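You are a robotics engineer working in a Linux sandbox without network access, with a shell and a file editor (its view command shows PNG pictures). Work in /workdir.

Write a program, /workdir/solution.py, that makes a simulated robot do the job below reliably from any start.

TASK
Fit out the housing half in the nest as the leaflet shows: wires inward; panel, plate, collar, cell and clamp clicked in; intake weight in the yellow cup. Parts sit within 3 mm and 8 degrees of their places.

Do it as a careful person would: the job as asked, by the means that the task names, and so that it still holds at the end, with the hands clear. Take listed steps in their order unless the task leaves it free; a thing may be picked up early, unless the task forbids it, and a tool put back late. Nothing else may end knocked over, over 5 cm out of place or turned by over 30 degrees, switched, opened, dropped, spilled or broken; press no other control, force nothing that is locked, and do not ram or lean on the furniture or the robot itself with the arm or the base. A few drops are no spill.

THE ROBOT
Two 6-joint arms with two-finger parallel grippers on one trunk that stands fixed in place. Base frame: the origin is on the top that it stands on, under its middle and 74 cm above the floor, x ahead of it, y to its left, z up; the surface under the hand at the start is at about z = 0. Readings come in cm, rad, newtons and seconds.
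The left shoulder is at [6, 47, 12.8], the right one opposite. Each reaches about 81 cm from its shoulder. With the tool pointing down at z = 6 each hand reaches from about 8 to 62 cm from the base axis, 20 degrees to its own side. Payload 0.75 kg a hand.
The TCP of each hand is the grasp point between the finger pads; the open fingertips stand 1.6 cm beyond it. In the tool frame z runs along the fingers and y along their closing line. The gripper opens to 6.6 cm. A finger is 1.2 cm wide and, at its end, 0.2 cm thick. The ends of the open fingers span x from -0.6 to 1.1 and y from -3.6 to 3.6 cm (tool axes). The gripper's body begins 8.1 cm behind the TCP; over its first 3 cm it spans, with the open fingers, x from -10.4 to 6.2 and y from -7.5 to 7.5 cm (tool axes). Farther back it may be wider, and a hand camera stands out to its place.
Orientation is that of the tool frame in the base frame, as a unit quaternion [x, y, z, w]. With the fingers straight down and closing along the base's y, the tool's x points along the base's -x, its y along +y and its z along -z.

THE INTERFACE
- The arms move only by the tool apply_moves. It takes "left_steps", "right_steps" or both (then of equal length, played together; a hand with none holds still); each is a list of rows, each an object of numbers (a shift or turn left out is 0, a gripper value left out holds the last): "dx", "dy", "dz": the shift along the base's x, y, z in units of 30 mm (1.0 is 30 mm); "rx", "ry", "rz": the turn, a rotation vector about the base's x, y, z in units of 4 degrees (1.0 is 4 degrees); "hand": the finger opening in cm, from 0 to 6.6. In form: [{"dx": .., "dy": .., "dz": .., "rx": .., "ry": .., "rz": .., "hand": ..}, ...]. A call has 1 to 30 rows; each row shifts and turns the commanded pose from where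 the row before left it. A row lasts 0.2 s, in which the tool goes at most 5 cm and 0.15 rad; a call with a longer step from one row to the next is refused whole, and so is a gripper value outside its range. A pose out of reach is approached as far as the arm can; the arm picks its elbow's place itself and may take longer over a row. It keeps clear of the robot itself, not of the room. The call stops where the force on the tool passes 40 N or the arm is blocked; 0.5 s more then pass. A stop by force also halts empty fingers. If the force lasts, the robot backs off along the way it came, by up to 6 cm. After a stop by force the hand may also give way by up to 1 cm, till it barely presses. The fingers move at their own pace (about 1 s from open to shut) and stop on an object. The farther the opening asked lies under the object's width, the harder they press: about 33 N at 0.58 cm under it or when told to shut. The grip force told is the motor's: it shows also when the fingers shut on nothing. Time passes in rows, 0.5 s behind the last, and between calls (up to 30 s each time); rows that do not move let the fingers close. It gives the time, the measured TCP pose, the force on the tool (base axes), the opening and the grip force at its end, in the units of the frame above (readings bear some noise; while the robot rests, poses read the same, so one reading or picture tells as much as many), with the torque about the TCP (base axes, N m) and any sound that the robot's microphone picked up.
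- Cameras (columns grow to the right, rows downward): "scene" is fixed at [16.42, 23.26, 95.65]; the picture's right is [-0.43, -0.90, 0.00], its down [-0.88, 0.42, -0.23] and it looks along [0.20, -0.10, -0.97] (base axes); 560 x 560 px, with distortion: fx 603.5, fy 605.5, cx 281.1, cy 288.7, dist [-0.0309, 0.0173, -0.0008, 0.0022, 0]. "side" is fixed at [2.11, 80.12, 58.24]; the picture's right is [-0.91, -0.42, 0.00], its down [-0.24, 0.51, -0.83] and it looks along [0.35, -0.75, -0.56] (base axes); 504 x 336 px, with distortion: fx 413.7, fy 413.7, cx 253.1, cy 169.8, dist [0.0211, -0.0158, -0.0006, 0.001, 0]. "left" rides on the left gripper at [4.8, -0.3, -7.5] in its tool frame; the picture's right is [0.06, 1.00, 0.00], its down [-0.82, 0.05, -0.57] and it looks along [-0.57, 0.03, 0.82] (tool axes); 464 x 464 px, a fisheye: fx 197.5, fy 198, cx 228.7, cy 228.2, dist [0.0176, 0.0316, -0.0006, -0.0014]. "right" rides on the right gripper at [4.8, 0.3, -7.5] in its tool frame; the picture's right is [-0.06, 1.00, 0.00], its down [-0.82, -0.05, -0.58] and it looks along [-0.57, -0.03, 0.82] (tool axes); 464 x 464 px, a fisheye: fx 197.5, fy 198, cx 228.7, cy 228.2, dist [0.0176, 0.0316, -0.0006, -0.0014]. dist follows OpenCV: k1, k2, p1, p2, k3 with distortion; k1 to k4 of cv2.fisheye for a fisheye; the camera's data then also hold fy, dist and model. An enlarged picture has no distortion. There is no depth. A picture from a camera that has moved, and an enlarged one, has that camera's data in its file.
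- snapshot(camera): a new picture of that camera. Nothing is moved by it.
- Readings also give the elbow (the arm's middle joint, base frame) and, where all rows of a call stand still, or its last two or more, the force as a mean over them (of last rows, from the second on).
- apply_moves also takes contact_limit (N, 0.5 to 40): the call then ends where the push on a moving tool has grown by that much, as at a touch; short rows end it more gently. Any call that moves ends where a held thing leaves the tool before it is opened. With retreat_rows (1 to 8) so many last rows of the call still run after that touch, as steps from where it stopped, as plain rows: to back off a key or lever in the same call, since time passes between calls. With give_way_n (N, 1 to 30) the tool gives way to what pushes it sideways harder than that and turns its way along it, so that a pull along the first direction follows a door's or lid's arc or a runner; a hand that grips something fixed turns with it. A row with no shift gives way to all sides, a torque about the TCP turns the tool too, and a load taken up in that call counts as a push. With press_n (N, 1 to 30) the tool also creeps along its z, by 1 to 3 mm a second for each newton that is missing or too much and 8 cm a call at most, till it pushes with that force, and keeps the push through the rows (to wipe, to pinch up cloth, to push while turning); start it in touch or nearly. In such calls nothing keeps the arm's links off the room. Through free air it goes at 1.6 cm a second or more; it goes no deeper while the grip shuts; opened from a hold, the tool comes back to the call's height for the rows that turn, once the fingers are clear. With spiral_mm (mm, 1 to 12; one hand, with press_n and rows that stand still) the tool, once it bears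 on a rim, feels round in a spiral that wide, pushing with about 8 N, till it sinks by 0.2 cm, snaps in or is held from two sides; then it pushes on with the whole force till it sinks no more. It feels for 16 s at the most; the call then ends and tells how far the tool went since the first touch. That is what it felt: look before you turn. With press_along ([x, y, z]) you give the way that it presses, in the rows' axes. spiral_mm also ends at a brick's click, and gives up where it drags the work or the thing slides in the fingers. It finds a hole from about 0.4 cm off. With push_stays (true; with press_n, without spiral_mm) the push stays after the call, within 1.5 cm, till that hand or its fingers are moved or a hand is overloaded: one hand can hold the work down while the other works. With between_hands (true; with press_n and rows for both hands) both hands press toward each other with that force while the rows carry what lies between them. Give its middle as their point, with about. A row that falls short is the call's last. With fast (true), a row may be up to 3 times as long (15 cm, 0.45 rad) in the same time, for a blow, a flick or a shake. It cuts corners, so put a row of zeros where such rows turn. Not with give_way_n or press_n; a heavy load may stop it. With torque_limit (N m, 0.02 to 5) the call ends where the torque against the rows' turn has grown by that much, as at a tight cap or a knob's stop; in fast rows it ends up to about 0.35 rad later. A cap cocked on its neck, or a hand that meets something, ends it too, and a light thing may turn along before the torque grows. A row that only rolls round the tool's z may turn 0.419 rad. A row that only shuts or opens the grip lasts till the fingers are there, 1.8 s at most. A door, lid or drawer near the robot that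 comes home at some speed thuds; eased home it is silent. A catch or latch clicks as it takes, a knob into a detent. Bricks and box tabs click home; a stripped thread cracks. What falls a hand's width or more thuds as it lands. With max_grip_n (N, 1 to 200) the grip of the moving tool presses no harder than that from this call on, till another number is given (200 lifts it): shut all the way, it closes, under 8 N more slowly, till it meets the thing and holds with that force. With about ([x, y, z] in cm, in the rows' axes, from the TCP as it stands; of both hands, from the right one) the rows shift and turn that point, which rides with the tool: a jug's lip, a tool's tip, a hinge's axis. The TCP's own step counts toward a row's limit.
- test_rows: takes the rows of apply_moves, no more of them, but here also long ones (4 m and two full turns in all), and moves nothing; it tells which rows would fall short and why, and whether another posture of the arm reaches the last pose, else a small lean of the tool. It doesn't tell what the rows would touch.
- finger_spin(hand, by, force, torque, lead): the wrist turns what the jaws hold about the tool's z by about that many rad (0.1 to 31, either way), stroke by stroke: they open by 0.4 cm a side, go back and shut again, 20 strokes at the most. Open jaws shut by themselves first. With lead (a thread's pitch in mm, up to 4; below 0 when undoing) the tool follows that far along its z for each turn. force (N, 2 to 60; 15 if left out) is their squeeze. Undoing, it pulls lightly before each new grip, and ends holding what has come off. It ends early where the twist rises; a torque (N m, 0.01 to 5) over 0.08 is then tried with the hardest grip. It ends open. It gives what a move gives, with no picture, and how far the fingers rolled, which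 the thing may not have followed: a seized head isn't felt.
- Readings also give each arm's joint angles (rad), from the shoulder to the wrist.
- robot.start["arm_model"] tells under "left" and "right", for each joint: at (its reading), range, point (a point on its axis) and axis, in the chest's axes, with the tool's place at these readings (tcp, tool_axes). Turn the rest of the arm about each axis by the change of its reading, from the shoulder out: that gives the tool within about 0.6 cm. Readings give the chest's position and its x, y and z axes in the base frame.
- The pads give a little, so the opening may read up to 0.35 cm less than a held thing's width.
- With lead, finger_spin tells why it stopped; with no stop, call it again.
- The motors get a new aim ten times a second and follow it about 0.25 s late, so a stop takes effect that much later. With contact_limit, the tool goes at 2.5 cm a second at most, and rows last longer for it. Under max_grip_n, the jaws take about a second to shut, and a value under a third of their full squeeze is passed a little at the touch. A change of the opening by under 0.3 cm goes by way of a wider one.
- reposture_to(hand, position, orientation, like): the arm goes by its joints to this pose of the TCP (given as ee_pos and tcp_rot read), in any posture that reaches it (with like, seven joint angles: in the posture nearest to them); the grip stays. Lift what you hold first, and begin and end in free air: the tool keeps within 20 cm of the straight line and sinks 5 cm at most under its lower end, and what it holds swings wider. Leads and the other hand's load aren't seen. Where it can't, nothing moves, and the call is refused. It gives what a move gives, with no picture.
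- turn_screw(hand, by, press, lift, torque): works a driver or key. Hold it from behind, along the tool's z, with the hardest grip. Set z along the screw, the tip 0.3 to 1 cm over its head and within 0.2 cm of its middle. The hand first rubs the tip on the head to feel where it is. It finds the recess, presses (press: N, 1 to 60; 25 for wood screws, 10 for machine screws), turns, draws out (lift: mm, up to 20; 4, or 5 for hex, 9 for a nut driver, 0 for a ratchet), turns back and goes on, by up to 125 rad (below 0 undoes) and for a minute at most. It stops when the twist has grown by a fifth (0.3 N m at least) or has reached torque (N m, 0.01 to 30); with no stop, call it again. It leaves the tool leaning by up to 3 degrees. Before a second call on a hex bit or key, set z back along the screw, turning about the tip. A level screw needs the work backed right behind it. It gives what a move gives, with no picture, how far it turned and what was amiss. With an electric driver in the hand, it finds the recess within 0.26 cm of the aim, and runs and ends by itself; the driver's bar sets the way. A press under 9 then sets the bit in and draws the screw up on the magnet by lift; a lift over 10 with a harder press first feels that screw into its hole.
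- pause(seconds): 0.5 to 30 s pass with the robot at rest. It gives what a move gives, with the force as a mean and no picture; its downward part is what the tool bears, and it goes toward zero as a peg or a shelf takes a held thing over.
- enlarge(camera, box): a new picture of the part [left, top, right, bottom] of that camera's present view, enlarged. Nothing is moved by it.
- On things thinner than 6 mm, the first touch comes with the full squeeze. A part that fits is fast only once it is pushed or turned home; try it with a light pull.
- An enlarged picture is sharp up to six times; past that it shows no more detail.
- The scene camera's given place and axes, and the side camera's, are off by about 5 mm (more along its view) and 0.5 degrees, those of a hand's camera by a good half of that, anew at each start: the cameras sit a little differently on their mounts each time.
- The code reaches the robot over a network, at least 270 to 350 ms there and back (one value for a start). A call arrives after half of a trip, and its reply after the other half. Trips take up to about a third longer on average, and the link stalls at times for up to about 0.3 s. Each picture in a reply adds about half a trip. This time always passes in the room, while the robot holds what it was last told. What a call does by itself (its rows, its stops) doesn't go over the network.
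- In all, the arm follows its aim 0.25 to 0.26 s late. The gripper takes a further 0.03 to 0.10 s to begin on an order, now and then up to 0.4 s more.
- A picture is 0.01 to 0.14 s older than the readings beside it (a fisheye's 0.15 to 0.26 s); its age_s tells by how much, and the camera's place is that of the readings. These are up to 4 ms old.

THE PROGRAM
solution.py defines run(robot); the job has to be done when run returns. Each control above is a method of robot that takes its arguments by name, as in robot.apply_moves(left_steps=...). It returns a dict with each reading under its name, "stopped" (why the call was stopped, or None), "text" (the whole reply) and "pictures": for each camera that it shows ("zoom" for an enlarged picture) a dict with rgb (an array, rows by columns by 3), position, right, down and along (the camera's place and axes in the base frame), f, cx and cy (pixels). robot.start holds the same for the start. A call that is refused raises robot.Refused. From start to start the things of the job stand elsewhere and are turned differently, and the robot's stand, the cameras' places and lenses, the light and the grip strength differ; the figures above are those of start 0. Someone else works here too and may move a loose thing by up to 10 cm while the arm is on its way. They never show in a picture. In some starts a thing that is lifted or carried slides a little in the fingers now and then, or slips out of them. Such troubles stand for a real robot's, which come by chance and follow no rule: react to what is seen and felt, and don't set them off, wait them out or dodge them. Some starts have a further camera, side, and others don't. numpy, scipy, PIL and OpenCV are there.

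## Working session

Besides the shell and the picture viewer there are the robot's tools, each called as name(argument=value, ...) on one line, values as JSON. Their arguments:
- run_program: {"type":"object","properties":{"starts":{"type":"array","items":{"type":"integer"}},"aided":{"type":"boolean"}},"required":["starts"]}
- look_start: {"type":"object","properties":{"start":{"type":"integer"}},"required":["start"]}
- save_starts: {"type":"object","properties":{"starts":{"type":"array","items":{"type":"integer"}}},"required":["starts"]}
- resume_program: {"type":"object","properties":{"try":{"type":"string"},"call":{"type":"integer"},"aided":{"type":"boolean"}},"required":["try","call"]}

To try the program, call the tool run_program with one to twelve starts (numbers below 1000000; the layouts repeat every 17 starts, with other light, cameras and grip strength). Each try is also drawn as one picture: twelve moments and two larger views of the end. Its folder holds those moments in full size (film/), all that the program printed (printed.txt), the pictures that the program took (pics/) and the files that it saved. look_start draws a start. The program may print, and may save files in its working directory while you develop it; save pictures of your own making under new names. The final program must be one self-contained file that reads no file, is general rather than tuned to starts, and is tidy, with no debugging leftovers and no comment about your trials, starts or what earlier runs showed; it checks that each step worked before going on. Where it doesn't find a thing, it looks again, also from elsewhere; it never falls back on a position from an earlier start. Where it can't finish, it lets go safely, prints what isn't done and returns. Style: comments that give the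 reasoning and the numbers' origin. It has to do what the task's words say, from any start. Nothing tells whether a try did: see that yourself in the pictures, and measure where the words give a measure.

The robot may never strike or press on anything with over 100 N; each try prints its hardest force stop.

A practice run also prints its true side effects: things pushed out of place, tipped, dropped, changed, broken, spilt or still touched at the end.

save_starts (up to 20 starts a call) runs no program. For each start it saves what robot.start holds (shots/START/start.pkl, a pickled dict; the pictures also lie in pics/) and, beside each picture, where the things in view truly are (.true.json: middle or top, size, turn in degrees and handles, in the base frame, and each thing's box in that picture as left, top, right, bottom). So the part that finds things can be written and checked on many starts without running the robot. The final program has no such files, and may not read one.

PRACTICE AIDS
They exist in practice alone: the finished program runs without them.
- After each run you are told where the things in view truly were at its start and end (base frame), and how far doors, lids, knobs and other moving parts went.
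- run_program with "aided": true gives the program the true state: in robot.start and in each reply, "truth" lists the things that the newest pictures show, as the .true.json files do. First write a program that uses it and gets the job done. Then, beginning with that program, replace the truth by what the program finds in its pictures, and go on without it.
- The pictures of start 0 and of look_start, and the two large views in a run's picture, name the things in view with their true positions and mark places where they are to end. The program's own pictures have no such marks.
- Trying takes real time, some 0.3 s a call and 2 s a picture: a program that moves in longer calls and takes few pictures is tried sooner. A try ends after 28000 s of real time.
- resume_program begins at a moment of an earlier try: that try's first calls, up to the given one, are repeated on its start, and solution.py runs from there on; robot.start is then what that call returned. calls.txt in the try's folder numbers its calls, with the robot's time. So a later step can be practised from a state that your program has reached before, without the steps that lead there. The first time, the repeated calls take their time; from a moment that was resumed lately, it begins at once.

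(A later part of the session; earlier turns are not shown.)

run_program(starts=[10,11,12,13,14,15,16,1,2,7], aided=true)

```text
start 10: the program ran to its end; ended at 314 s after 121 calls; force stops 0; side effects: none; picture: runs/026_start10/film.png
truly, at the start (base frame, cm): bare housing half middle [33.0, 37.4, 0.8], turned -97.0 degrees; leaded pump middle [46.7, 9.7, 3.0], turned -90.0 degrees; piped intake weight middle [40.7, -3.6, 1.7], turned 90.0 degrees; leaded switch panel middle [46.7, 19.4, 3.0], turned -90.0 degrees; leaded lamp plate middle [46.7, 0.5, 3.0], turned -90.0 degrees; leaded battery cell middle [41.7, 13.8, 2.5], turned -180.0 degrees; piped bottle collar middle [44.3, 4.2, 3.0], turned -90.0 degrees; pump clamp middle [26.7, 31.9, 1.3], turned -99.0 degrees; short intake tube middle [41.2, 1.4, 2.0]; crank case middle [35.5, -13.5, 3.6], turned -90.0 degrees; large motor middle [44.0, -13.5, 3.2], turned -90.0 degrees; short feed tube middle [46.9, 5.0, 3.3]; black motor wire middle [48.7, 16.5, 2.2]; red cell wire middle [43.4, 12.2, 1.7]; diaphragm holder middle [27.0, -16.5, 0.7], turned -90.0 degrees; black cell wire middle [43.6, 11.7, 1.7]
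truly, at the end (base frame, cm): bare housing half middle [29.5, 10.0, 2.0], turned -89.0 degrees; leaded pump middle [46.8, 8.8, 3.1], turned -89.0 degrees; piped intake weight middle [40.9, -3.9, 1.7], turned 90.0 degrees; leaded switch panel middle [46.7, 19.4, 3.0], turned -90.0 degrees; leaded lamp plate middle [46.7, 0.5, 3.0], turned -90.0 degrees; leaded battery cell middle [41.7, 14.4, 2.5], turned 179.0 degrees; piped bottle collar middle [44.5, 3.7, 3.3], turned -96.0 degrees; pump clamp middle [27.8, 32.1, 0.8], turned -97.0 degrees; diaphragm holder middle [27.0, -16.5, 0.7], turned -90.0 degrees; wobble plate middle [37.0, -21.5, 0.9], turned -90.0 degrees; crank case middle [35.5, -13.5, 3.6], turned -90.0 degrees; brass cam middle [45.0, -21.5, 0.6], turned -90.0 degrees; large motor middle [44.0, -13.5, 3.2], turned -90.0 degrees; valve plate middle [44.5, -43.5, 0.6], turned -90.0 degrees

start 11: the program ran to its end; ended at 303 s after 117 calls; force stops 0; side effects: none; picture: runs/026_start11/film.png
truly, at the start (base frame, cm): bare housing half middle [26.6, 36.6, 0.8], turned -98.0 degrees; leaded pump middle [46.7, 9.7, 3.0], turned -90.0 degrees; piped intake weight middle [40.7, -3.6, 1.7], turned 90.0 degrees; leaded switch panel middle [46.7, 19.4, 3.0], turned -90.0 degrees; leaded lamp plate middle [46.7, 0.5, 3.0], turned -90.0 degrees; leaded battery cell middle [41.7, 13.8, 2.5], turned -180.0 degrees; piped bottle collar middle [44.3, 4.2, 3.0], turned -90.0 degrees; pump clamp middle [20.4, 32.5, 1.3], turned -112.0 degrees; crank case middle [35.5, -13.5, 3.6], turned -90.0 degrees; large motor middle [44.0, -13.5, 3.2], turned -90.0 degrees; short intake tube middle [41.2, 1.4, 2.0]; diaphragm holder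 middle [27.0, -16.5, 0.7], turned -90.0 degrees; wobble plate middle [37.0, -21.5, 0.9], turned -90.0 degrees; short feed tube middle [46.9, 5.0, 3.3]; brass cam middle [45.0, -21.5, 0.6], turned -90.0 degrees; red cell wire middle [43.4, 12.2, 1.7]
truly, at the end (base frame, cm): bare housing half middle [29.7, 9.9, 2.0], turned -89.0 degrees; leaded pump middle [46.7, 9.8, 3.0], turned -90.0 degrees; piped intake weight middle [38.0, -1.4, 3.4], turned 71.0 degrees; leaded switch panel middle [46.7, 19.4, 3.0], turned -90.0 degrees; leaded lamp plate middle [46.7, 0.5, 3.0], turned -90.0 degrees; leaded battery cell middle [41.7, 14.0, 2.5], turned -180.0 degrees; piped bottle collar middle [44.2, 5.0, 3.5], turned -105.0 degrees; pump clamp middle [31.1, 28.9, 0.8], turned -2.0 degrees; diaphragm holder middle [27.0, -16.5, 0.7], turned -90.0 degrees; wobble plate middle [37.0, -21.5, 0.9], turned -90.0 degrees; crank case middle [35.5, -13.5, 3.6], turned -90.0 degrees; brass cam middle [45.0, -21.5, 0.6], turned -90.0 degrees; valve plate middle [44.5, -43.5, 0.6], turned -90.0 degrees; large motor middle [44.0, -13.5, 3.2], turned -90.0 degrees

start 12: the program ran to its end; ended at 326 s after 123 calls; force stops 0; side effects: none; picture: runs/026_start12/film.png
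truly, at the start (base frame, cm): bare housing half middle [40.9, 35.4, 0.8], turned -66.0 degrees; leaded pump middle [46.7, 9.7, 3.0], turned -90.0 degrees; piped intake weight middle [40.7, -3.6, 1.7], turned 90.0 degrees; leaded switch panel middle [46.7, 19.4, 3.0], turned -90.0 degrees; leaded lamp plate middle [46.7, 0.5, 3.0], turned -90.0 degrees; leaded battery cell middle [41.7, 13.8, 2.5], turned -180.0 degrees; piped bottle collar middle [44.3, 4.2, 3.0], turned -90.0 degrees; pump clamp middle [14.6, 17.2, 1.3], turned -116.0 degrees; crank case middle [35.5, -13.5, 3.6], turned -90.0 degrees; large motor middle [44.0, -13.5, 3.2], turned -90.0 degrees; short intake tube middle [41.2, 1.4, 2.0]; diaphragm holder middle [27.0, -16.5, 0.7], turned -90.0 degrees; wobble plate middle [37.0, -21.5, 0.9], turned -90.0 degrees; short feed tube middle [46.9, 5.0, 3.3]; brass cam middle [45.0, -21.5, 0.6], turned -90.0 degrees; black cell wire middle [43.6, 11.7, 1.7]
truly, at the end (base frame, cm): bare housing half middle [29.6, 9.9, 2.0], turned -90.0 degrees; leaded pump middle [46.8, 8.8, 3.1], turned -89.0 degrees; piped intake weight middle [40.7, -3.8, 1.7], turned 90.0 degrees; leaded switch panel middle [46.7, 19.4, 3.0], turned -90.0 degrees; leaded lamp plate middle [46.7, 0.5, 3.0], turned -90.0 degrees; leaded battery cell middle [40.9, 14.2, 2.7], turned 34.0 degrees; piped bottle collar middle [44.3, 3.7, 3.3], turned -96.0 degrees; pump clamp middle [15.6, 19.3, 0.8], turned -112.0 degrees; diaphragm holder middle [27.0, -16.5, 0.7], turned -90.0 degrees; wobble plate middle [37.0, -21.5, 0.9], turned -90.0 degrees; crank case middle [35.5, -13.5, 3.6], turned -90.0 degrees; brass cam middle [45.0, -21.5, 0.6], turned -90.0 degrees; large motor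 middle [44.0, -13.5, 3.2], turned -90.0 degrees; valve plate middle [44.5, -43.5, 0.6], turned -90.0 degrees; pump head middle [44.5, -52.5, 1.2], turned -90.0 degrees

start 13: the program ran to its end; ended at 306 s after 117 calls; force stops 0; side effects: none; picture: runs/026_start13/film.png
truly, at the start (base frame, cm): bare housing half middle [36.8, 34.8, 0.8], turned -72.0 degrees; leaded pump middle [46.7, 9.7, 3.0], turned -90.0 degrees; piped intake weight middle [40.7, -3.6, 1.7], turned 90.0 degrees; leaded switch panel middle [46.7, 19.4, 3.0], turned -90.0 degrees; leaded lamp plate middle [46.7, 0.5, 3.0], turned -90.0 degrees; leaded battery cell middle [41.7, 13.8, 2.5], turned -180.0 degrees; piped bottle collar middle [44.3, 4.2, 3.0], turned -90.0 degrees; pump clamp middle [19.9, 29.7, 1.3], turned -108.0 degrees; red cell wire middle [43.4, 12.2, 1.7]; crank case middle [35.5, -13.5, 3.6], turned -90.0 degrees; black cell wire middle [43.6, 11.7, 1.7]; black motor wire middle [48.7, 16.5, 2.2]; large motor middle [44.0, -13.5, 3.2], turned -90.0 degrees; red motor wire middle [49.8, 16.6, 2.0]; diaphragm holder middle [27.0, -16.5, 0.7], turned -90.0 degrees; short intake tube middle [41.2, 1.4, 2.0]
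truly, at the end (base frame, cm): bare housing half middle [29.6, 9.9, 2.0], turned -89.0 degrees; leaded pump middle [46.8, 9.8, 3.0], turned -90.0 degrees; piped intake weight middle [40.6, -3.5, 1.7], turned 89.0 degrees; leaded switch panel middle [46.7, 19.4, 3.0], turned -90.0 degrees; leaded lamp plate middle [46.7, 0.5, 3.0], turned -90.0 degrees; leaded battery cell middle [36.5, 17.2, 2.9], turned 140.0 degrees; piped bottle collar middle [44.4, 4.3, 3.0], turned -90.0 degrees; pump clamp middle [28.0, 17.5, 3.0], turned -100.0 degrees; diaphragm holder middle [27.0, -16.5, 0.7], turned -90.0 degrees; wobble plate middle [37.0, -21.5, 0.9], turned -90.0 degrees; crank case middle [35.5, -13.5, 3.6], turned -90.0 degrees; valve plate middle [44.5, -43.5, 0.6], turned -90.0 degrees; brass cam middle [45.0, -21.5, 0.6], turned -90.0 degrees; large motor middle [44.0, -13.5, 3.2], turned -90.0 degrees; pump head middle [44.5, -52.5, 1.2], turned -90.0 degrees

start 14: the program ran to its end; ended at 322 s after 120 calls; force stops 0; side effects: none; picture: runs/026_start14/film.png
truly, at the start (base frame, cm): bare housing half middle [29.0, 38.4, 0.8], turned -103.0 degrees; leaded pump middle [46.7, 9.7, 3.0], turned -90.0 degrees; piped intake weight middle [40.7, -3.6, 1.7], turned 90.0 degrees; leaded switch panel middle [46.7, 19.4, 3.0], turned -90.0 degrees; leaded lamp plate middle [46.7, 0.5, 3.0], turned -90.0 degrees; leaded battery cell middle [41.7, 13.8, 2.5], turned -180.0 degrees; piped bottle collar middle [44.3, 4.2, 3.0], turned -90.0 degrees; pump clamp middle [23.8, 33.2, 1.3], turned -104.0 degrees; short intake tube middle [41.2, 1.4, 2.0]; crank case middle [35.5, -13.5, 3.6], turned -90.0 degrees; large motor middle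 [44.0, -13.5, 3.2], turned -90.0 degrees; short feed tube middle [46.9, 5.0, 3.3]; diaphragm holder middle [27.0, -16.5, 0.7], turned -90.0 degrees; wobble plate middle [37.0, -21.5, 0.9], turned -90.0 degrees; black cell wire middle [43.6, 11.7, 1.7]; red cell wire middle [43.4, 12.2, 1.7]
truly, at the end (base frame, cm): bare housing half middle [29.5, 10.0, 2.0], turned -90.0 degrees; leaded pump middle [46.8, 8.9, 3.2], turned -89.0 degrees; piped intake weight middle [40.9, -4.0, 1.7], turned 88.0 degrees; leaded switch panel middle [46.7, 19.4, 3.0], turned -90.0 degrees; leaded lamp plate middle [46.7, 0.5, 3.0], turned -90.0 degrees; leaded battery cell middle [41.8, 13.2, 2.5], turned -180.0 degrees; piped bottle collar middle [44.5, 3.7, 3.4], turned -94.0 degrees; pump clamp middle [23.5, 33.4, 1.3], turned -104.0 degrees; diaphragm holder middle [27.0, -16.5, 0.7], turned -90.0 degrees; wobble plate middle [37.0, -21.5, 0.9], turned -90.0 degrees; crank case middle [35.5, -13.5, 3.6], turned -90.0 degrees; brass cam middle [45.0, -21.5, 0.6], turned -90.0 degrees; valve plate middle [44.5, -43.5, 0.6], turned -90.0 degrees; large motor middle [44.0, -13.5, 3.2], turned -90.0 degrees

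start 15: the program ran to its end; ended at 289 s after 106 calls; force stops 0; side effects: none; picture: runs/026_start15/film.png
truly, at the start (base frame, cm): bare housing half middle [37.8, 35.0, 0.8], turned -70.0 degrees; leaded pump middle [46.7, 9.7, 3.0], turned -90.0 degrees; piped intake weight middle [40.7, -3.6, 1.7], turned 90.0 degrees; leaded switch panel middle [46.7, 19.4, 3.0], turned -90.0 degrees; leaded lamp plate middle [46.7, 0.5, 3.0], turned -90.0 degrees; leaded battery cell middle [41.7, 13.8, 2.5], turned -180.0 degrees; piped bottle collar middle [44.3, 4.2, 3.0], turned -90.0 degrees; pump clamp middle [16.0, 30.5, 1.3], turned -87.0 degrees; crank case middle [35.5, -13.5, 3.6], turned -90.0 degrees; large motor middle [44.0, -13.5, 3.2], turned -90.0 degrees; diaphragm holder middle [27.0, -16.5, 0.7], turned -90.0 degrees; short intake tube middle [41.2, 1.4, 2.0]; wobble plate middle [37.0, -21.5, 0.9], turned -90.0 degrees; short feed tube middle [46.9, 5.0, 3.3]; brass cam middle [45.0, -21.5, 0.6], turned -90.0 degrees; black cell wire middle [43.6, 11.7, 1.7]
truly, at the end (base frame, cm): bare housing half middle [29.4, 10.0, 2.0], turned -91.0 degrees; leaded pump middle [35.4, 9.7, 3.0], turned -90.0 degrees; piped intake weight middle [29.5, -3.7, 1.7], turned 91.0 degrees; leaded switch panel middle [46.7, 19.4, 3.0], turned -90.0 degrees; leaded lamp plate middle [46.7, 0.5, 3.0], turned -90.0 degrees; leaded battery cell middle [25.6, 18.3, 2.5], turned -90.0 degrees; piped bottle collar middle [32.9, 4.2, 3.0], turned -90.0 degrees; pump clamp middle [16.0, 30.5, 1.3], turned -87.0 degrees; black motor wire middle [40.9, 16.0, 3.2]; red motor wire middle [42.6, 15.5, 3.0]; black cell wire middle [37.6, 16.6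, 2.7]; red cell wire middle [37.3, 17.7, 2.8]; short feed tube middle [35.6, 4.9, 3.3]; black lamp wire middle [51.1, 11.0, 1.9]; red lamp wire middle [51.7, 11.0, 1.7]; short intake tube middle [29.9, 1.4, 2.0]
^^^^^^
  File "solution.py", line 647, in move
    drive({arm: aims[1:] for arm, aims in routes.items()}, **options)
    ~~~~~^^^^^^^^^^^^^^^^^^^^^^^^^^^^^^^^^^^^^^^^^^^^^^^^^^^^^^^^^^^^
  File "solution.py", line 630, in drive
    raise Trouble(cut_short)
<run_path>.Trouble: a pose is out of reach

start 16: the program ran to its end; ended at 159 s after 65 calls; force stops 0; side effects: none; picture: runs/026_start16/film.png
truly, at the start (base frame, cm): bare housing half middle [39.5, 35.4, 0.8], turned -109.0 degrees; leaded pump middle [46.7, 9.7, 3.0], turned -90.0 degrees; piped intake weight middle [40.7, -3.6, 1.7], turned 90.0 degrees; leaded switch panel middle [46.7, 19.4, 3.0], turned -90.0 degrees; leaded lamp plate middle [46.7, 0.5, 3.0], turned -90.0 degrees; leaded battery cell middle [41.7, 13.8, 2.5], turned -180.0 degrees; piped bottle collar middle [44.3, 4.2, 3.0], turned -90.0 degrees; pump clamp middle [23.4, 32.5, 1.3], turned -86.0 degrees; short intake tube middle [41.2, 1.4, 2.0]; crank case middle [35.5, -13.5, 3.6], turned -90.0 degrees; short feed tube middle [46.9, 5.0, 3.3]; large motor middle [44.0, -13.5, 3.2], turned -90.0 degrees; black cell wire middle [43.6, 11.7, 1.7]; diaphragm holder middle [27.0, -16.5, 0.7], turned -90.0 degrees; red cell wire middle [43.4, 12.2, 1.7]; wobble plate middle [37.0, -21.5, 0.9], turned -90.0 degrees
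truly, at the end (base frame, cm): bare housing half middle [29.5, 10.1, 2.0], turned -90.0 degrees; leaded pump middle [46.7, 9.7, 3.0], turned -90.0 degrees; piped intake weight middle [40.7, -3.6, 1.7], turned 90.0 degrees; leaded switch panel middle [46.7, 19.4, 3.0], turned -90.0 degrees; leaded lamp plate middle [46.7, 0.5, 3.0], turned -90.0 degrees; leaded battery cell middle [41.7, 13.6, 2.5], turned -179.0 degrees; piped bottle collar middle [44.3, 4.2, 3.0], turned -90.0 degrees; pump clamp middle [23.4, 32.5, 1.3], turned -86.0 degrees; diaphragm holder middle [27.0, -16.5, 0.7], turned -90.0 degrees; wobble plate middle [37.0, -21.5, 0.9], turned -90.0 degrees; crank case middle [35.5, -13.5, 3.6], turned -90.0 degrees; brass cam middle [45.0, -21.5, 0.6], turned -90.0 degrees; valve plate middle [44.5, -43.5, 0.6], turned -90.0 degrees; large motor middle [44.0, -13.5, 3.2], turned -90.0 degrees; pump head middle [44.5, -52.5, 1.2], turned -90.0 degrees
y", line 960, in fetch
    self.find(name)
    ~~~~~~~~~^^^^^^
  File "solution.py", line 754, in find
    return self.find_clamp()
           ~~~~~~~~~~~~~~~^^
  File "solution.py", line 748, in find_clamp
    raise Trouble('the clamp is not in sight')
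<run_path>.Trouble: the clamp is not in sight

start 1: the program ran to its end; ended at 303 s after 122 calls; force stops 0; side effects: none; picture: runs/026_start1/film.png
truly, at the start (base frame, cm): bare housing half middle [28.1, 35.5, 0.8], turned -84.0 degrees; leaded pump middle [46.7, 9.7, 3.0], turned -90.0 degrees; piped intake weight middle [40.7, -3.6, 1.7], turned 90.0 degrees; leaded switch panel middle [46.7, 19.4, 3.0], turned -90.0 degrees; leaded lamp plate middle [46.7, 0.5, 3.0], turned -90.0 degrees; leaded battery cell middle [41.7, 13.8, 2.5], turned -180.0 degrees; piped bottle collar middle [44.3, 4.2, 3.0], turned -90.0 degrees; pump clamp middle [26.8, 30.6, 1.3], turned -67.0 degrees; crank case middle [35.5, -13.5, 3.6], turned -90.0 degrees; large motor middle [44.0, -13.5, 3.2], turned -90.0 degrees; short intake tube middle [41.2, 1.4, 2.0]; diaphragm holder middle [27.0, -16.5, 0.7], turned -90.0 degrees; wobble plate middle [37.0, -21.5, 0.9], turned -90.0 degrees; short feed tube middle [46.9, 5.0, 3.3]; brass cam middle [45.0, -21.5, 0.6], turned -90.0 degrees; black cell wire middle [43.6, 11.7, 1.7]
truly, at the end (base frame, cm): bare housing half middle [29.5, 10.0, 2.0], turned -90.0 degrees; leaded pump middle [46.8, 8.8, 3.1], turned -88.0 degrees; piped intake weight middle [40.8, -3.8, 1.7], turned 88.0 degrees; leaded switch panel middle [46.7, 19.4, 3.0], turned -90.0 degrees; leaded lamp plate middle [46.7, 0.5, 3.0], turned -90.0 degrees; leaded battery cell middle [26.9, 16.9, 3.2], turned -92.0 degrees; piped bottle collar middle [44.7, 3.7, 3.3], turned -96.0 degrees; pump clamp middle [26.6, 30.7, 1.3], turned -68.0 degrees; diaphragm holder middle [27.0, -16.5, 0.7], turned -90.0 degrees; wobble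 plate middle [37.0, -21.5, 0.9], turned -90.0 degrees; crank case middle [35.5, -13.5, 3.6], turned -90.0 degrees; brass cam middle [45.0, -21.5, 0.6], turned -90.0 degrees; large motor middle [44.0, -13.5, 3.2], turned -90.0 degrees

start 2: the program ran to its end; ended at 298 s after 104 calls; force stops 0; side effects: none; picture: runs/026_start2/film.png
truly, at the start (base frame, cm): bare housing half middle [40.2, 36.0, 0.8], turned -92.0 degrees; leaded pump middle [46.7, 9.7, 3.0], turned -90.0 degrees; piped intake weight middle [40.7, -3.6, 1.7], turned 90.0 degrees; leaded switch panel middle [46.7, 19.4, 3.0], turned -90.0 degrees; leaded lamp plate middle [46.7, 0.5, 3.0], turned -90.0 degrees; leaded battery cell middle [41.7, 13.8, 2.5], turned -180.0 degrees; piped bottle collar middle [44.3, 4.2, 3.0], turned -90.0 degrees; pump clamp middle [25.4, 33.0, 1.3], turned -85.0 degrees; short intake tube middle [41.2, 1.4, 2.0]; crank case middle [35.5, -13.5, 3.6], turned -90.0 degrees; black motor wire middle [48.7, 16.5, 2.2]; diaphragm holder middle [27.0, -16.5, 0.7], turned -90.0 degrees; red cell wire middle [43.4, 12.2, 1.7]; red motor wire middle [49.8, 16.5, 2.0]; black cell wire middle [43.6, 11.7, 1.7]; large motor middle [44.0, -13.5, 3.2], turned -90.0 degrees
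truly, at the end (base frame, cm): bare housing half middle [29.4, 10.0, 2.0], turned -90.0 degrees; leaded pump middle [35.4, 9.7, 3.0], turned -91.0 degrees; piped intake weight middle [29.7, -3.8, 1.7], turned 92.0 degrees; leaded switch panel middle [46.7, 19.4, 3.0], turned -90.0 degrees; leaded lamp plate middle [46.7, 0.5, 3.0], turned -90.0 degrees; leaded battery cell middle [25.6, 18.2, 2.5], turned -90.0 degrees; piped bottle collar middle [32.9, 4.1, 3.0], turned -89.0 degrees; pump clamp middle [25.4, 33.0, 1.3], turned -85.0 degrees; black motor wire middle [41.0, 16.0, 3.2]; red motor wire middle [42.6, 15.6, 3.1]; black cell wire middle [37.7, 16.5, 2.7]; red cell wire middle [37.3, 17.7, 2.8]; short feed tube middle [35.6, 5.0, 3.3]; black lamp wire middle [51.1, 11.0, 1.9]; red lamp wire middle [51.7, 10.9, 1.7]; short intake tube middle [30.0, 1.3, 2.0]
^^^^^^
  File "solution.py", line 647, in move
    drive({arm: aims[1:] for arm, aims in routes.items()}, **options)
    ~~~~~^^^^^^^^^^^^^^^^^^^^^^^^^^^^^^^^^^^^^^^^^^^^^^^^^^^^^^^^^^^^
  File "solution.py", line 630, in drive
    raise Trouble(cut_short)
<run_path>.Trouble: a pose is out of reach

start 7: the program ran to its end; ended at 306 s after 104 calls; force stops 0; side effects: none; picture: runs/026_start7/film.png
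truly, at the start (base frame, cm): bare housing half middle [37.7, 34.9, 0.8], turned -79.0 degrees; leaded pump middle [46.7, 9.7, 3.0], turned -90.0 degrees; piped intake weight middle [40.7, -3.6, 1.7], turned 90.0 degrees; leaded switch panel middle [46.7, 19.4, 3.0], turned -90.0 degrees; leaded lamp plate middle [46.7, 0.5, 3.0], turned -90.0 degrees; leaded battery cell middle [41.7, 13.8, 2.5], turned -180.0 degrees; piped bottle collar middle [44.3, 4.2, 3.0], turned -90.0 degrees; pump clamp middle [19.3, 31.3, 1.3], turned -118.0 degrees; crank case middle [35.5, -13.5, 3.6], turned -90.0 degrees; diaphragm holder middle [27.0, -16.5, 0.7], turned -90.0 degrees; short intake tube middle [41.2, 1.4, 2.0]; large motor middle [44.0, -13.5, 3.2], turned -90.0 degrees; wobble plate middle [37.0, -21.5, 0.9], turned -90.0 degrees; short feed tube middle [46.9, 5.0, 3.3]; red cell wire middle [43.4, 12.2, 1.7]; black cell wire middle [43.6, 11.7, 1.7]
truly, at the end (base frame, cm): bare housing half middle [29.5, 10.1, 2.0], turned -91.0 degrees; leaded pump middle [35.4, 9.8, 3.0], turned -92.0 degrees; piped intake weight middle [29.7, -3.6, 1.7], turned 93.0 degrees; leaded switch panel middle [46.7, 19.4, 3.0], turned -90.0 degrees; leaded lamp plate middle [46.7, 0.5, 3.0], turned -90.0 degrees; leaded battery cell middle [25.7, 18.4, 2.5], turned -91.0 degrees; piped bottle collar middle [32.9, 4.3, 3.0], turned -90.0 degrees; pump clamp middle [19.3, 31.3, 1.3], turned -118.0 degrees; black motor wire middle [41.0, 15.9, 3.2]; red motor wire middle [42.7, 15.5, 3.1]; black cell wire middle [37.7, 16.7, 2.6]; red cell wire middle [37.4, 17.7, 2.8]; short feed tube middle [35.5, 5.0, 3.3]; black lamp wire middle [51.1, 11.0, 1.9]; red lamp wire middle [51.7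, 10.9, 1.7]; short intake tube middle [30.0, 1.4, 2.0]
^^^^^^
  File "solution.py", line 647, in move
    drive({arm: aims[1:] for arm, aims in routes.items()}, **options)
    ~~~~~^^^^^^^^^^^^^^^^^^^^^^^^^^^^^^^^^^^^^^^^^^^^^^^^^^^^^^^^^^^^
  File "solution.py", line 630, in drive
    raise Trouble(cut_short)
<run_path>.Trouble: a pose is out of reach
```

```bash
cd /workdir; for d in runs/026*; do echo $d; grep -E "PRINT|TROUBLE|Trouble|Error" $d/log.txt | cut -c1-130; done
```

```text
runs/026_start1
 57 TROUBLE a pose is out of reach
 60 PRINT DROP cell h4.0 f0.88 [-8.6  6.9  0.2] -2.0 tilt 3
 81 TROUBLE a pose is out of reach
 84 PRINT DROP clamp h1.6 f0.00 [-8.9 20.7 -1.7] 22.0 tilt 0
119 TROUBLE a pose is out of reach
122 PRINT DROP pump h4.1 f0.00 [11.3 -1.2  0.1] 2.0 tilt 8
runs/026_start10
 56 TROUBLE a pose is out of reach
 59 PRINT DROP cell h2.2 f0.00 [ 6.2  4.4 -0.5] 269.0 tilt 0
 75 TROUBLE a pose is out of reach
 82 PRINT DROP clamp h4.0 f0.10 [-7.7 22.1 -2.2] -7.0 tilt 90
118 TROUBLE a pose is out of reach
121 PRINT DROP pump h4.8 f0.00 [11.3 -1.2  0.1] 1.0 tilt 8
runs/026_start11
 54 TROUBLE a pose is out of reach
 57 PRINT DROP cell h1.8 f0.00 [ 6.2  4.  -0.5] -90.0 tilt 30
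 73 TROUBLE a pose is out of reach
 80 PRINT DROP clamp h4.0 f0.65 [-4.4 18.9 -2.2] 88.0 tilt 90
114 TROUBLE a pose is out of reach
117 PRINT DROP collar h5.0 f0.76 [ 8.7 -5.   0.5] -15.0 tilt 12
runs/026_start12
 56 TROUBLE a pose is out of reach
 59 PRINT DROP cell h2.0 f0.00 [ 5.4  4.2 -0.3] 123.0 tilt 94
 77 TROUBLE a pose is out of reach
 84 PRINT DROP clamp h1.7 f0.00 [-19.9   9.3  -2.2] -22.0 tilt 90
120 TROUBLE a pose is out of reach
123 PRINT DROP pump h2.5 f0.00 [11.3 -1.2  0.1] 1.0 tilt 6
runs/026_start13
 52 TROUBLE a pose is out of reach
 55 PRINT DROP cell h4.0 f0.35 [1.  7.2 0. ] 231.0 tilt 106
 71 TROUBLE a pose is out of reach
 78 PRINT DROP clamp h4.0 f0.59 [-7.5  7.5  0. ] -10.0 tilt 71
114 TROUBLE a pose is out of reach
117 PRINT DROP collar h2.9 f0.00 [ 8.9 -5.7  0. ] 0.0 tilt 1
runs/026_start14
 52 TROUBLE a pose is out of reach
 55 PRINT DROP cell h2.3 f0.00 [ 6.3  3.2 -0.5] -90.0 tilt 28
 71 TROUBLE a pose is out of reach
 78 PRINT DROP clamp h3.0 f0.00 [-12.   23.4  -1.7] -14.0 tilt 0
117 TROUBLE a pose is out of reach
120 PRINT DROP pump h2.3 f0.00 [11.3 -1.1  0.2] 1.0 tilt 11
runs/026_start15
    raise Trouble(cut_short)
<run_path>.Trouble: a pose is out of reach
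runs/026_start16
 53 TROUBLE a pose is out of reach
 56 PRINT DROP cell h2.7 f0.00 [ 6.2  3.6 -0.5] -89.0 tilt 17
    raise Trouble('the clamp is not in sight')
<run_path>.Trouble: the clamp is not in sight
runs/026_start2
    raise Trouble(cut_short)
<run_path>.Trouble: a pose is out of reach
runs/026_start7
    raise Trouble(cut_short)
<run_path>.Trouble: a pose is out of reach
```

```bash
cd /workdir && ls && wc -l src/*.py
```

```text
L
R
S
build.py
dev
pics
runs
shots
solution.py
src
src_v1
start0
tmp
   65 src/a_geom.py
  292 src/b_vision.py
  129 src/c_models.py
  198 src/d_arm.py
  169 src/e_look.py
  237 src/f_job.py
 1090 total
```

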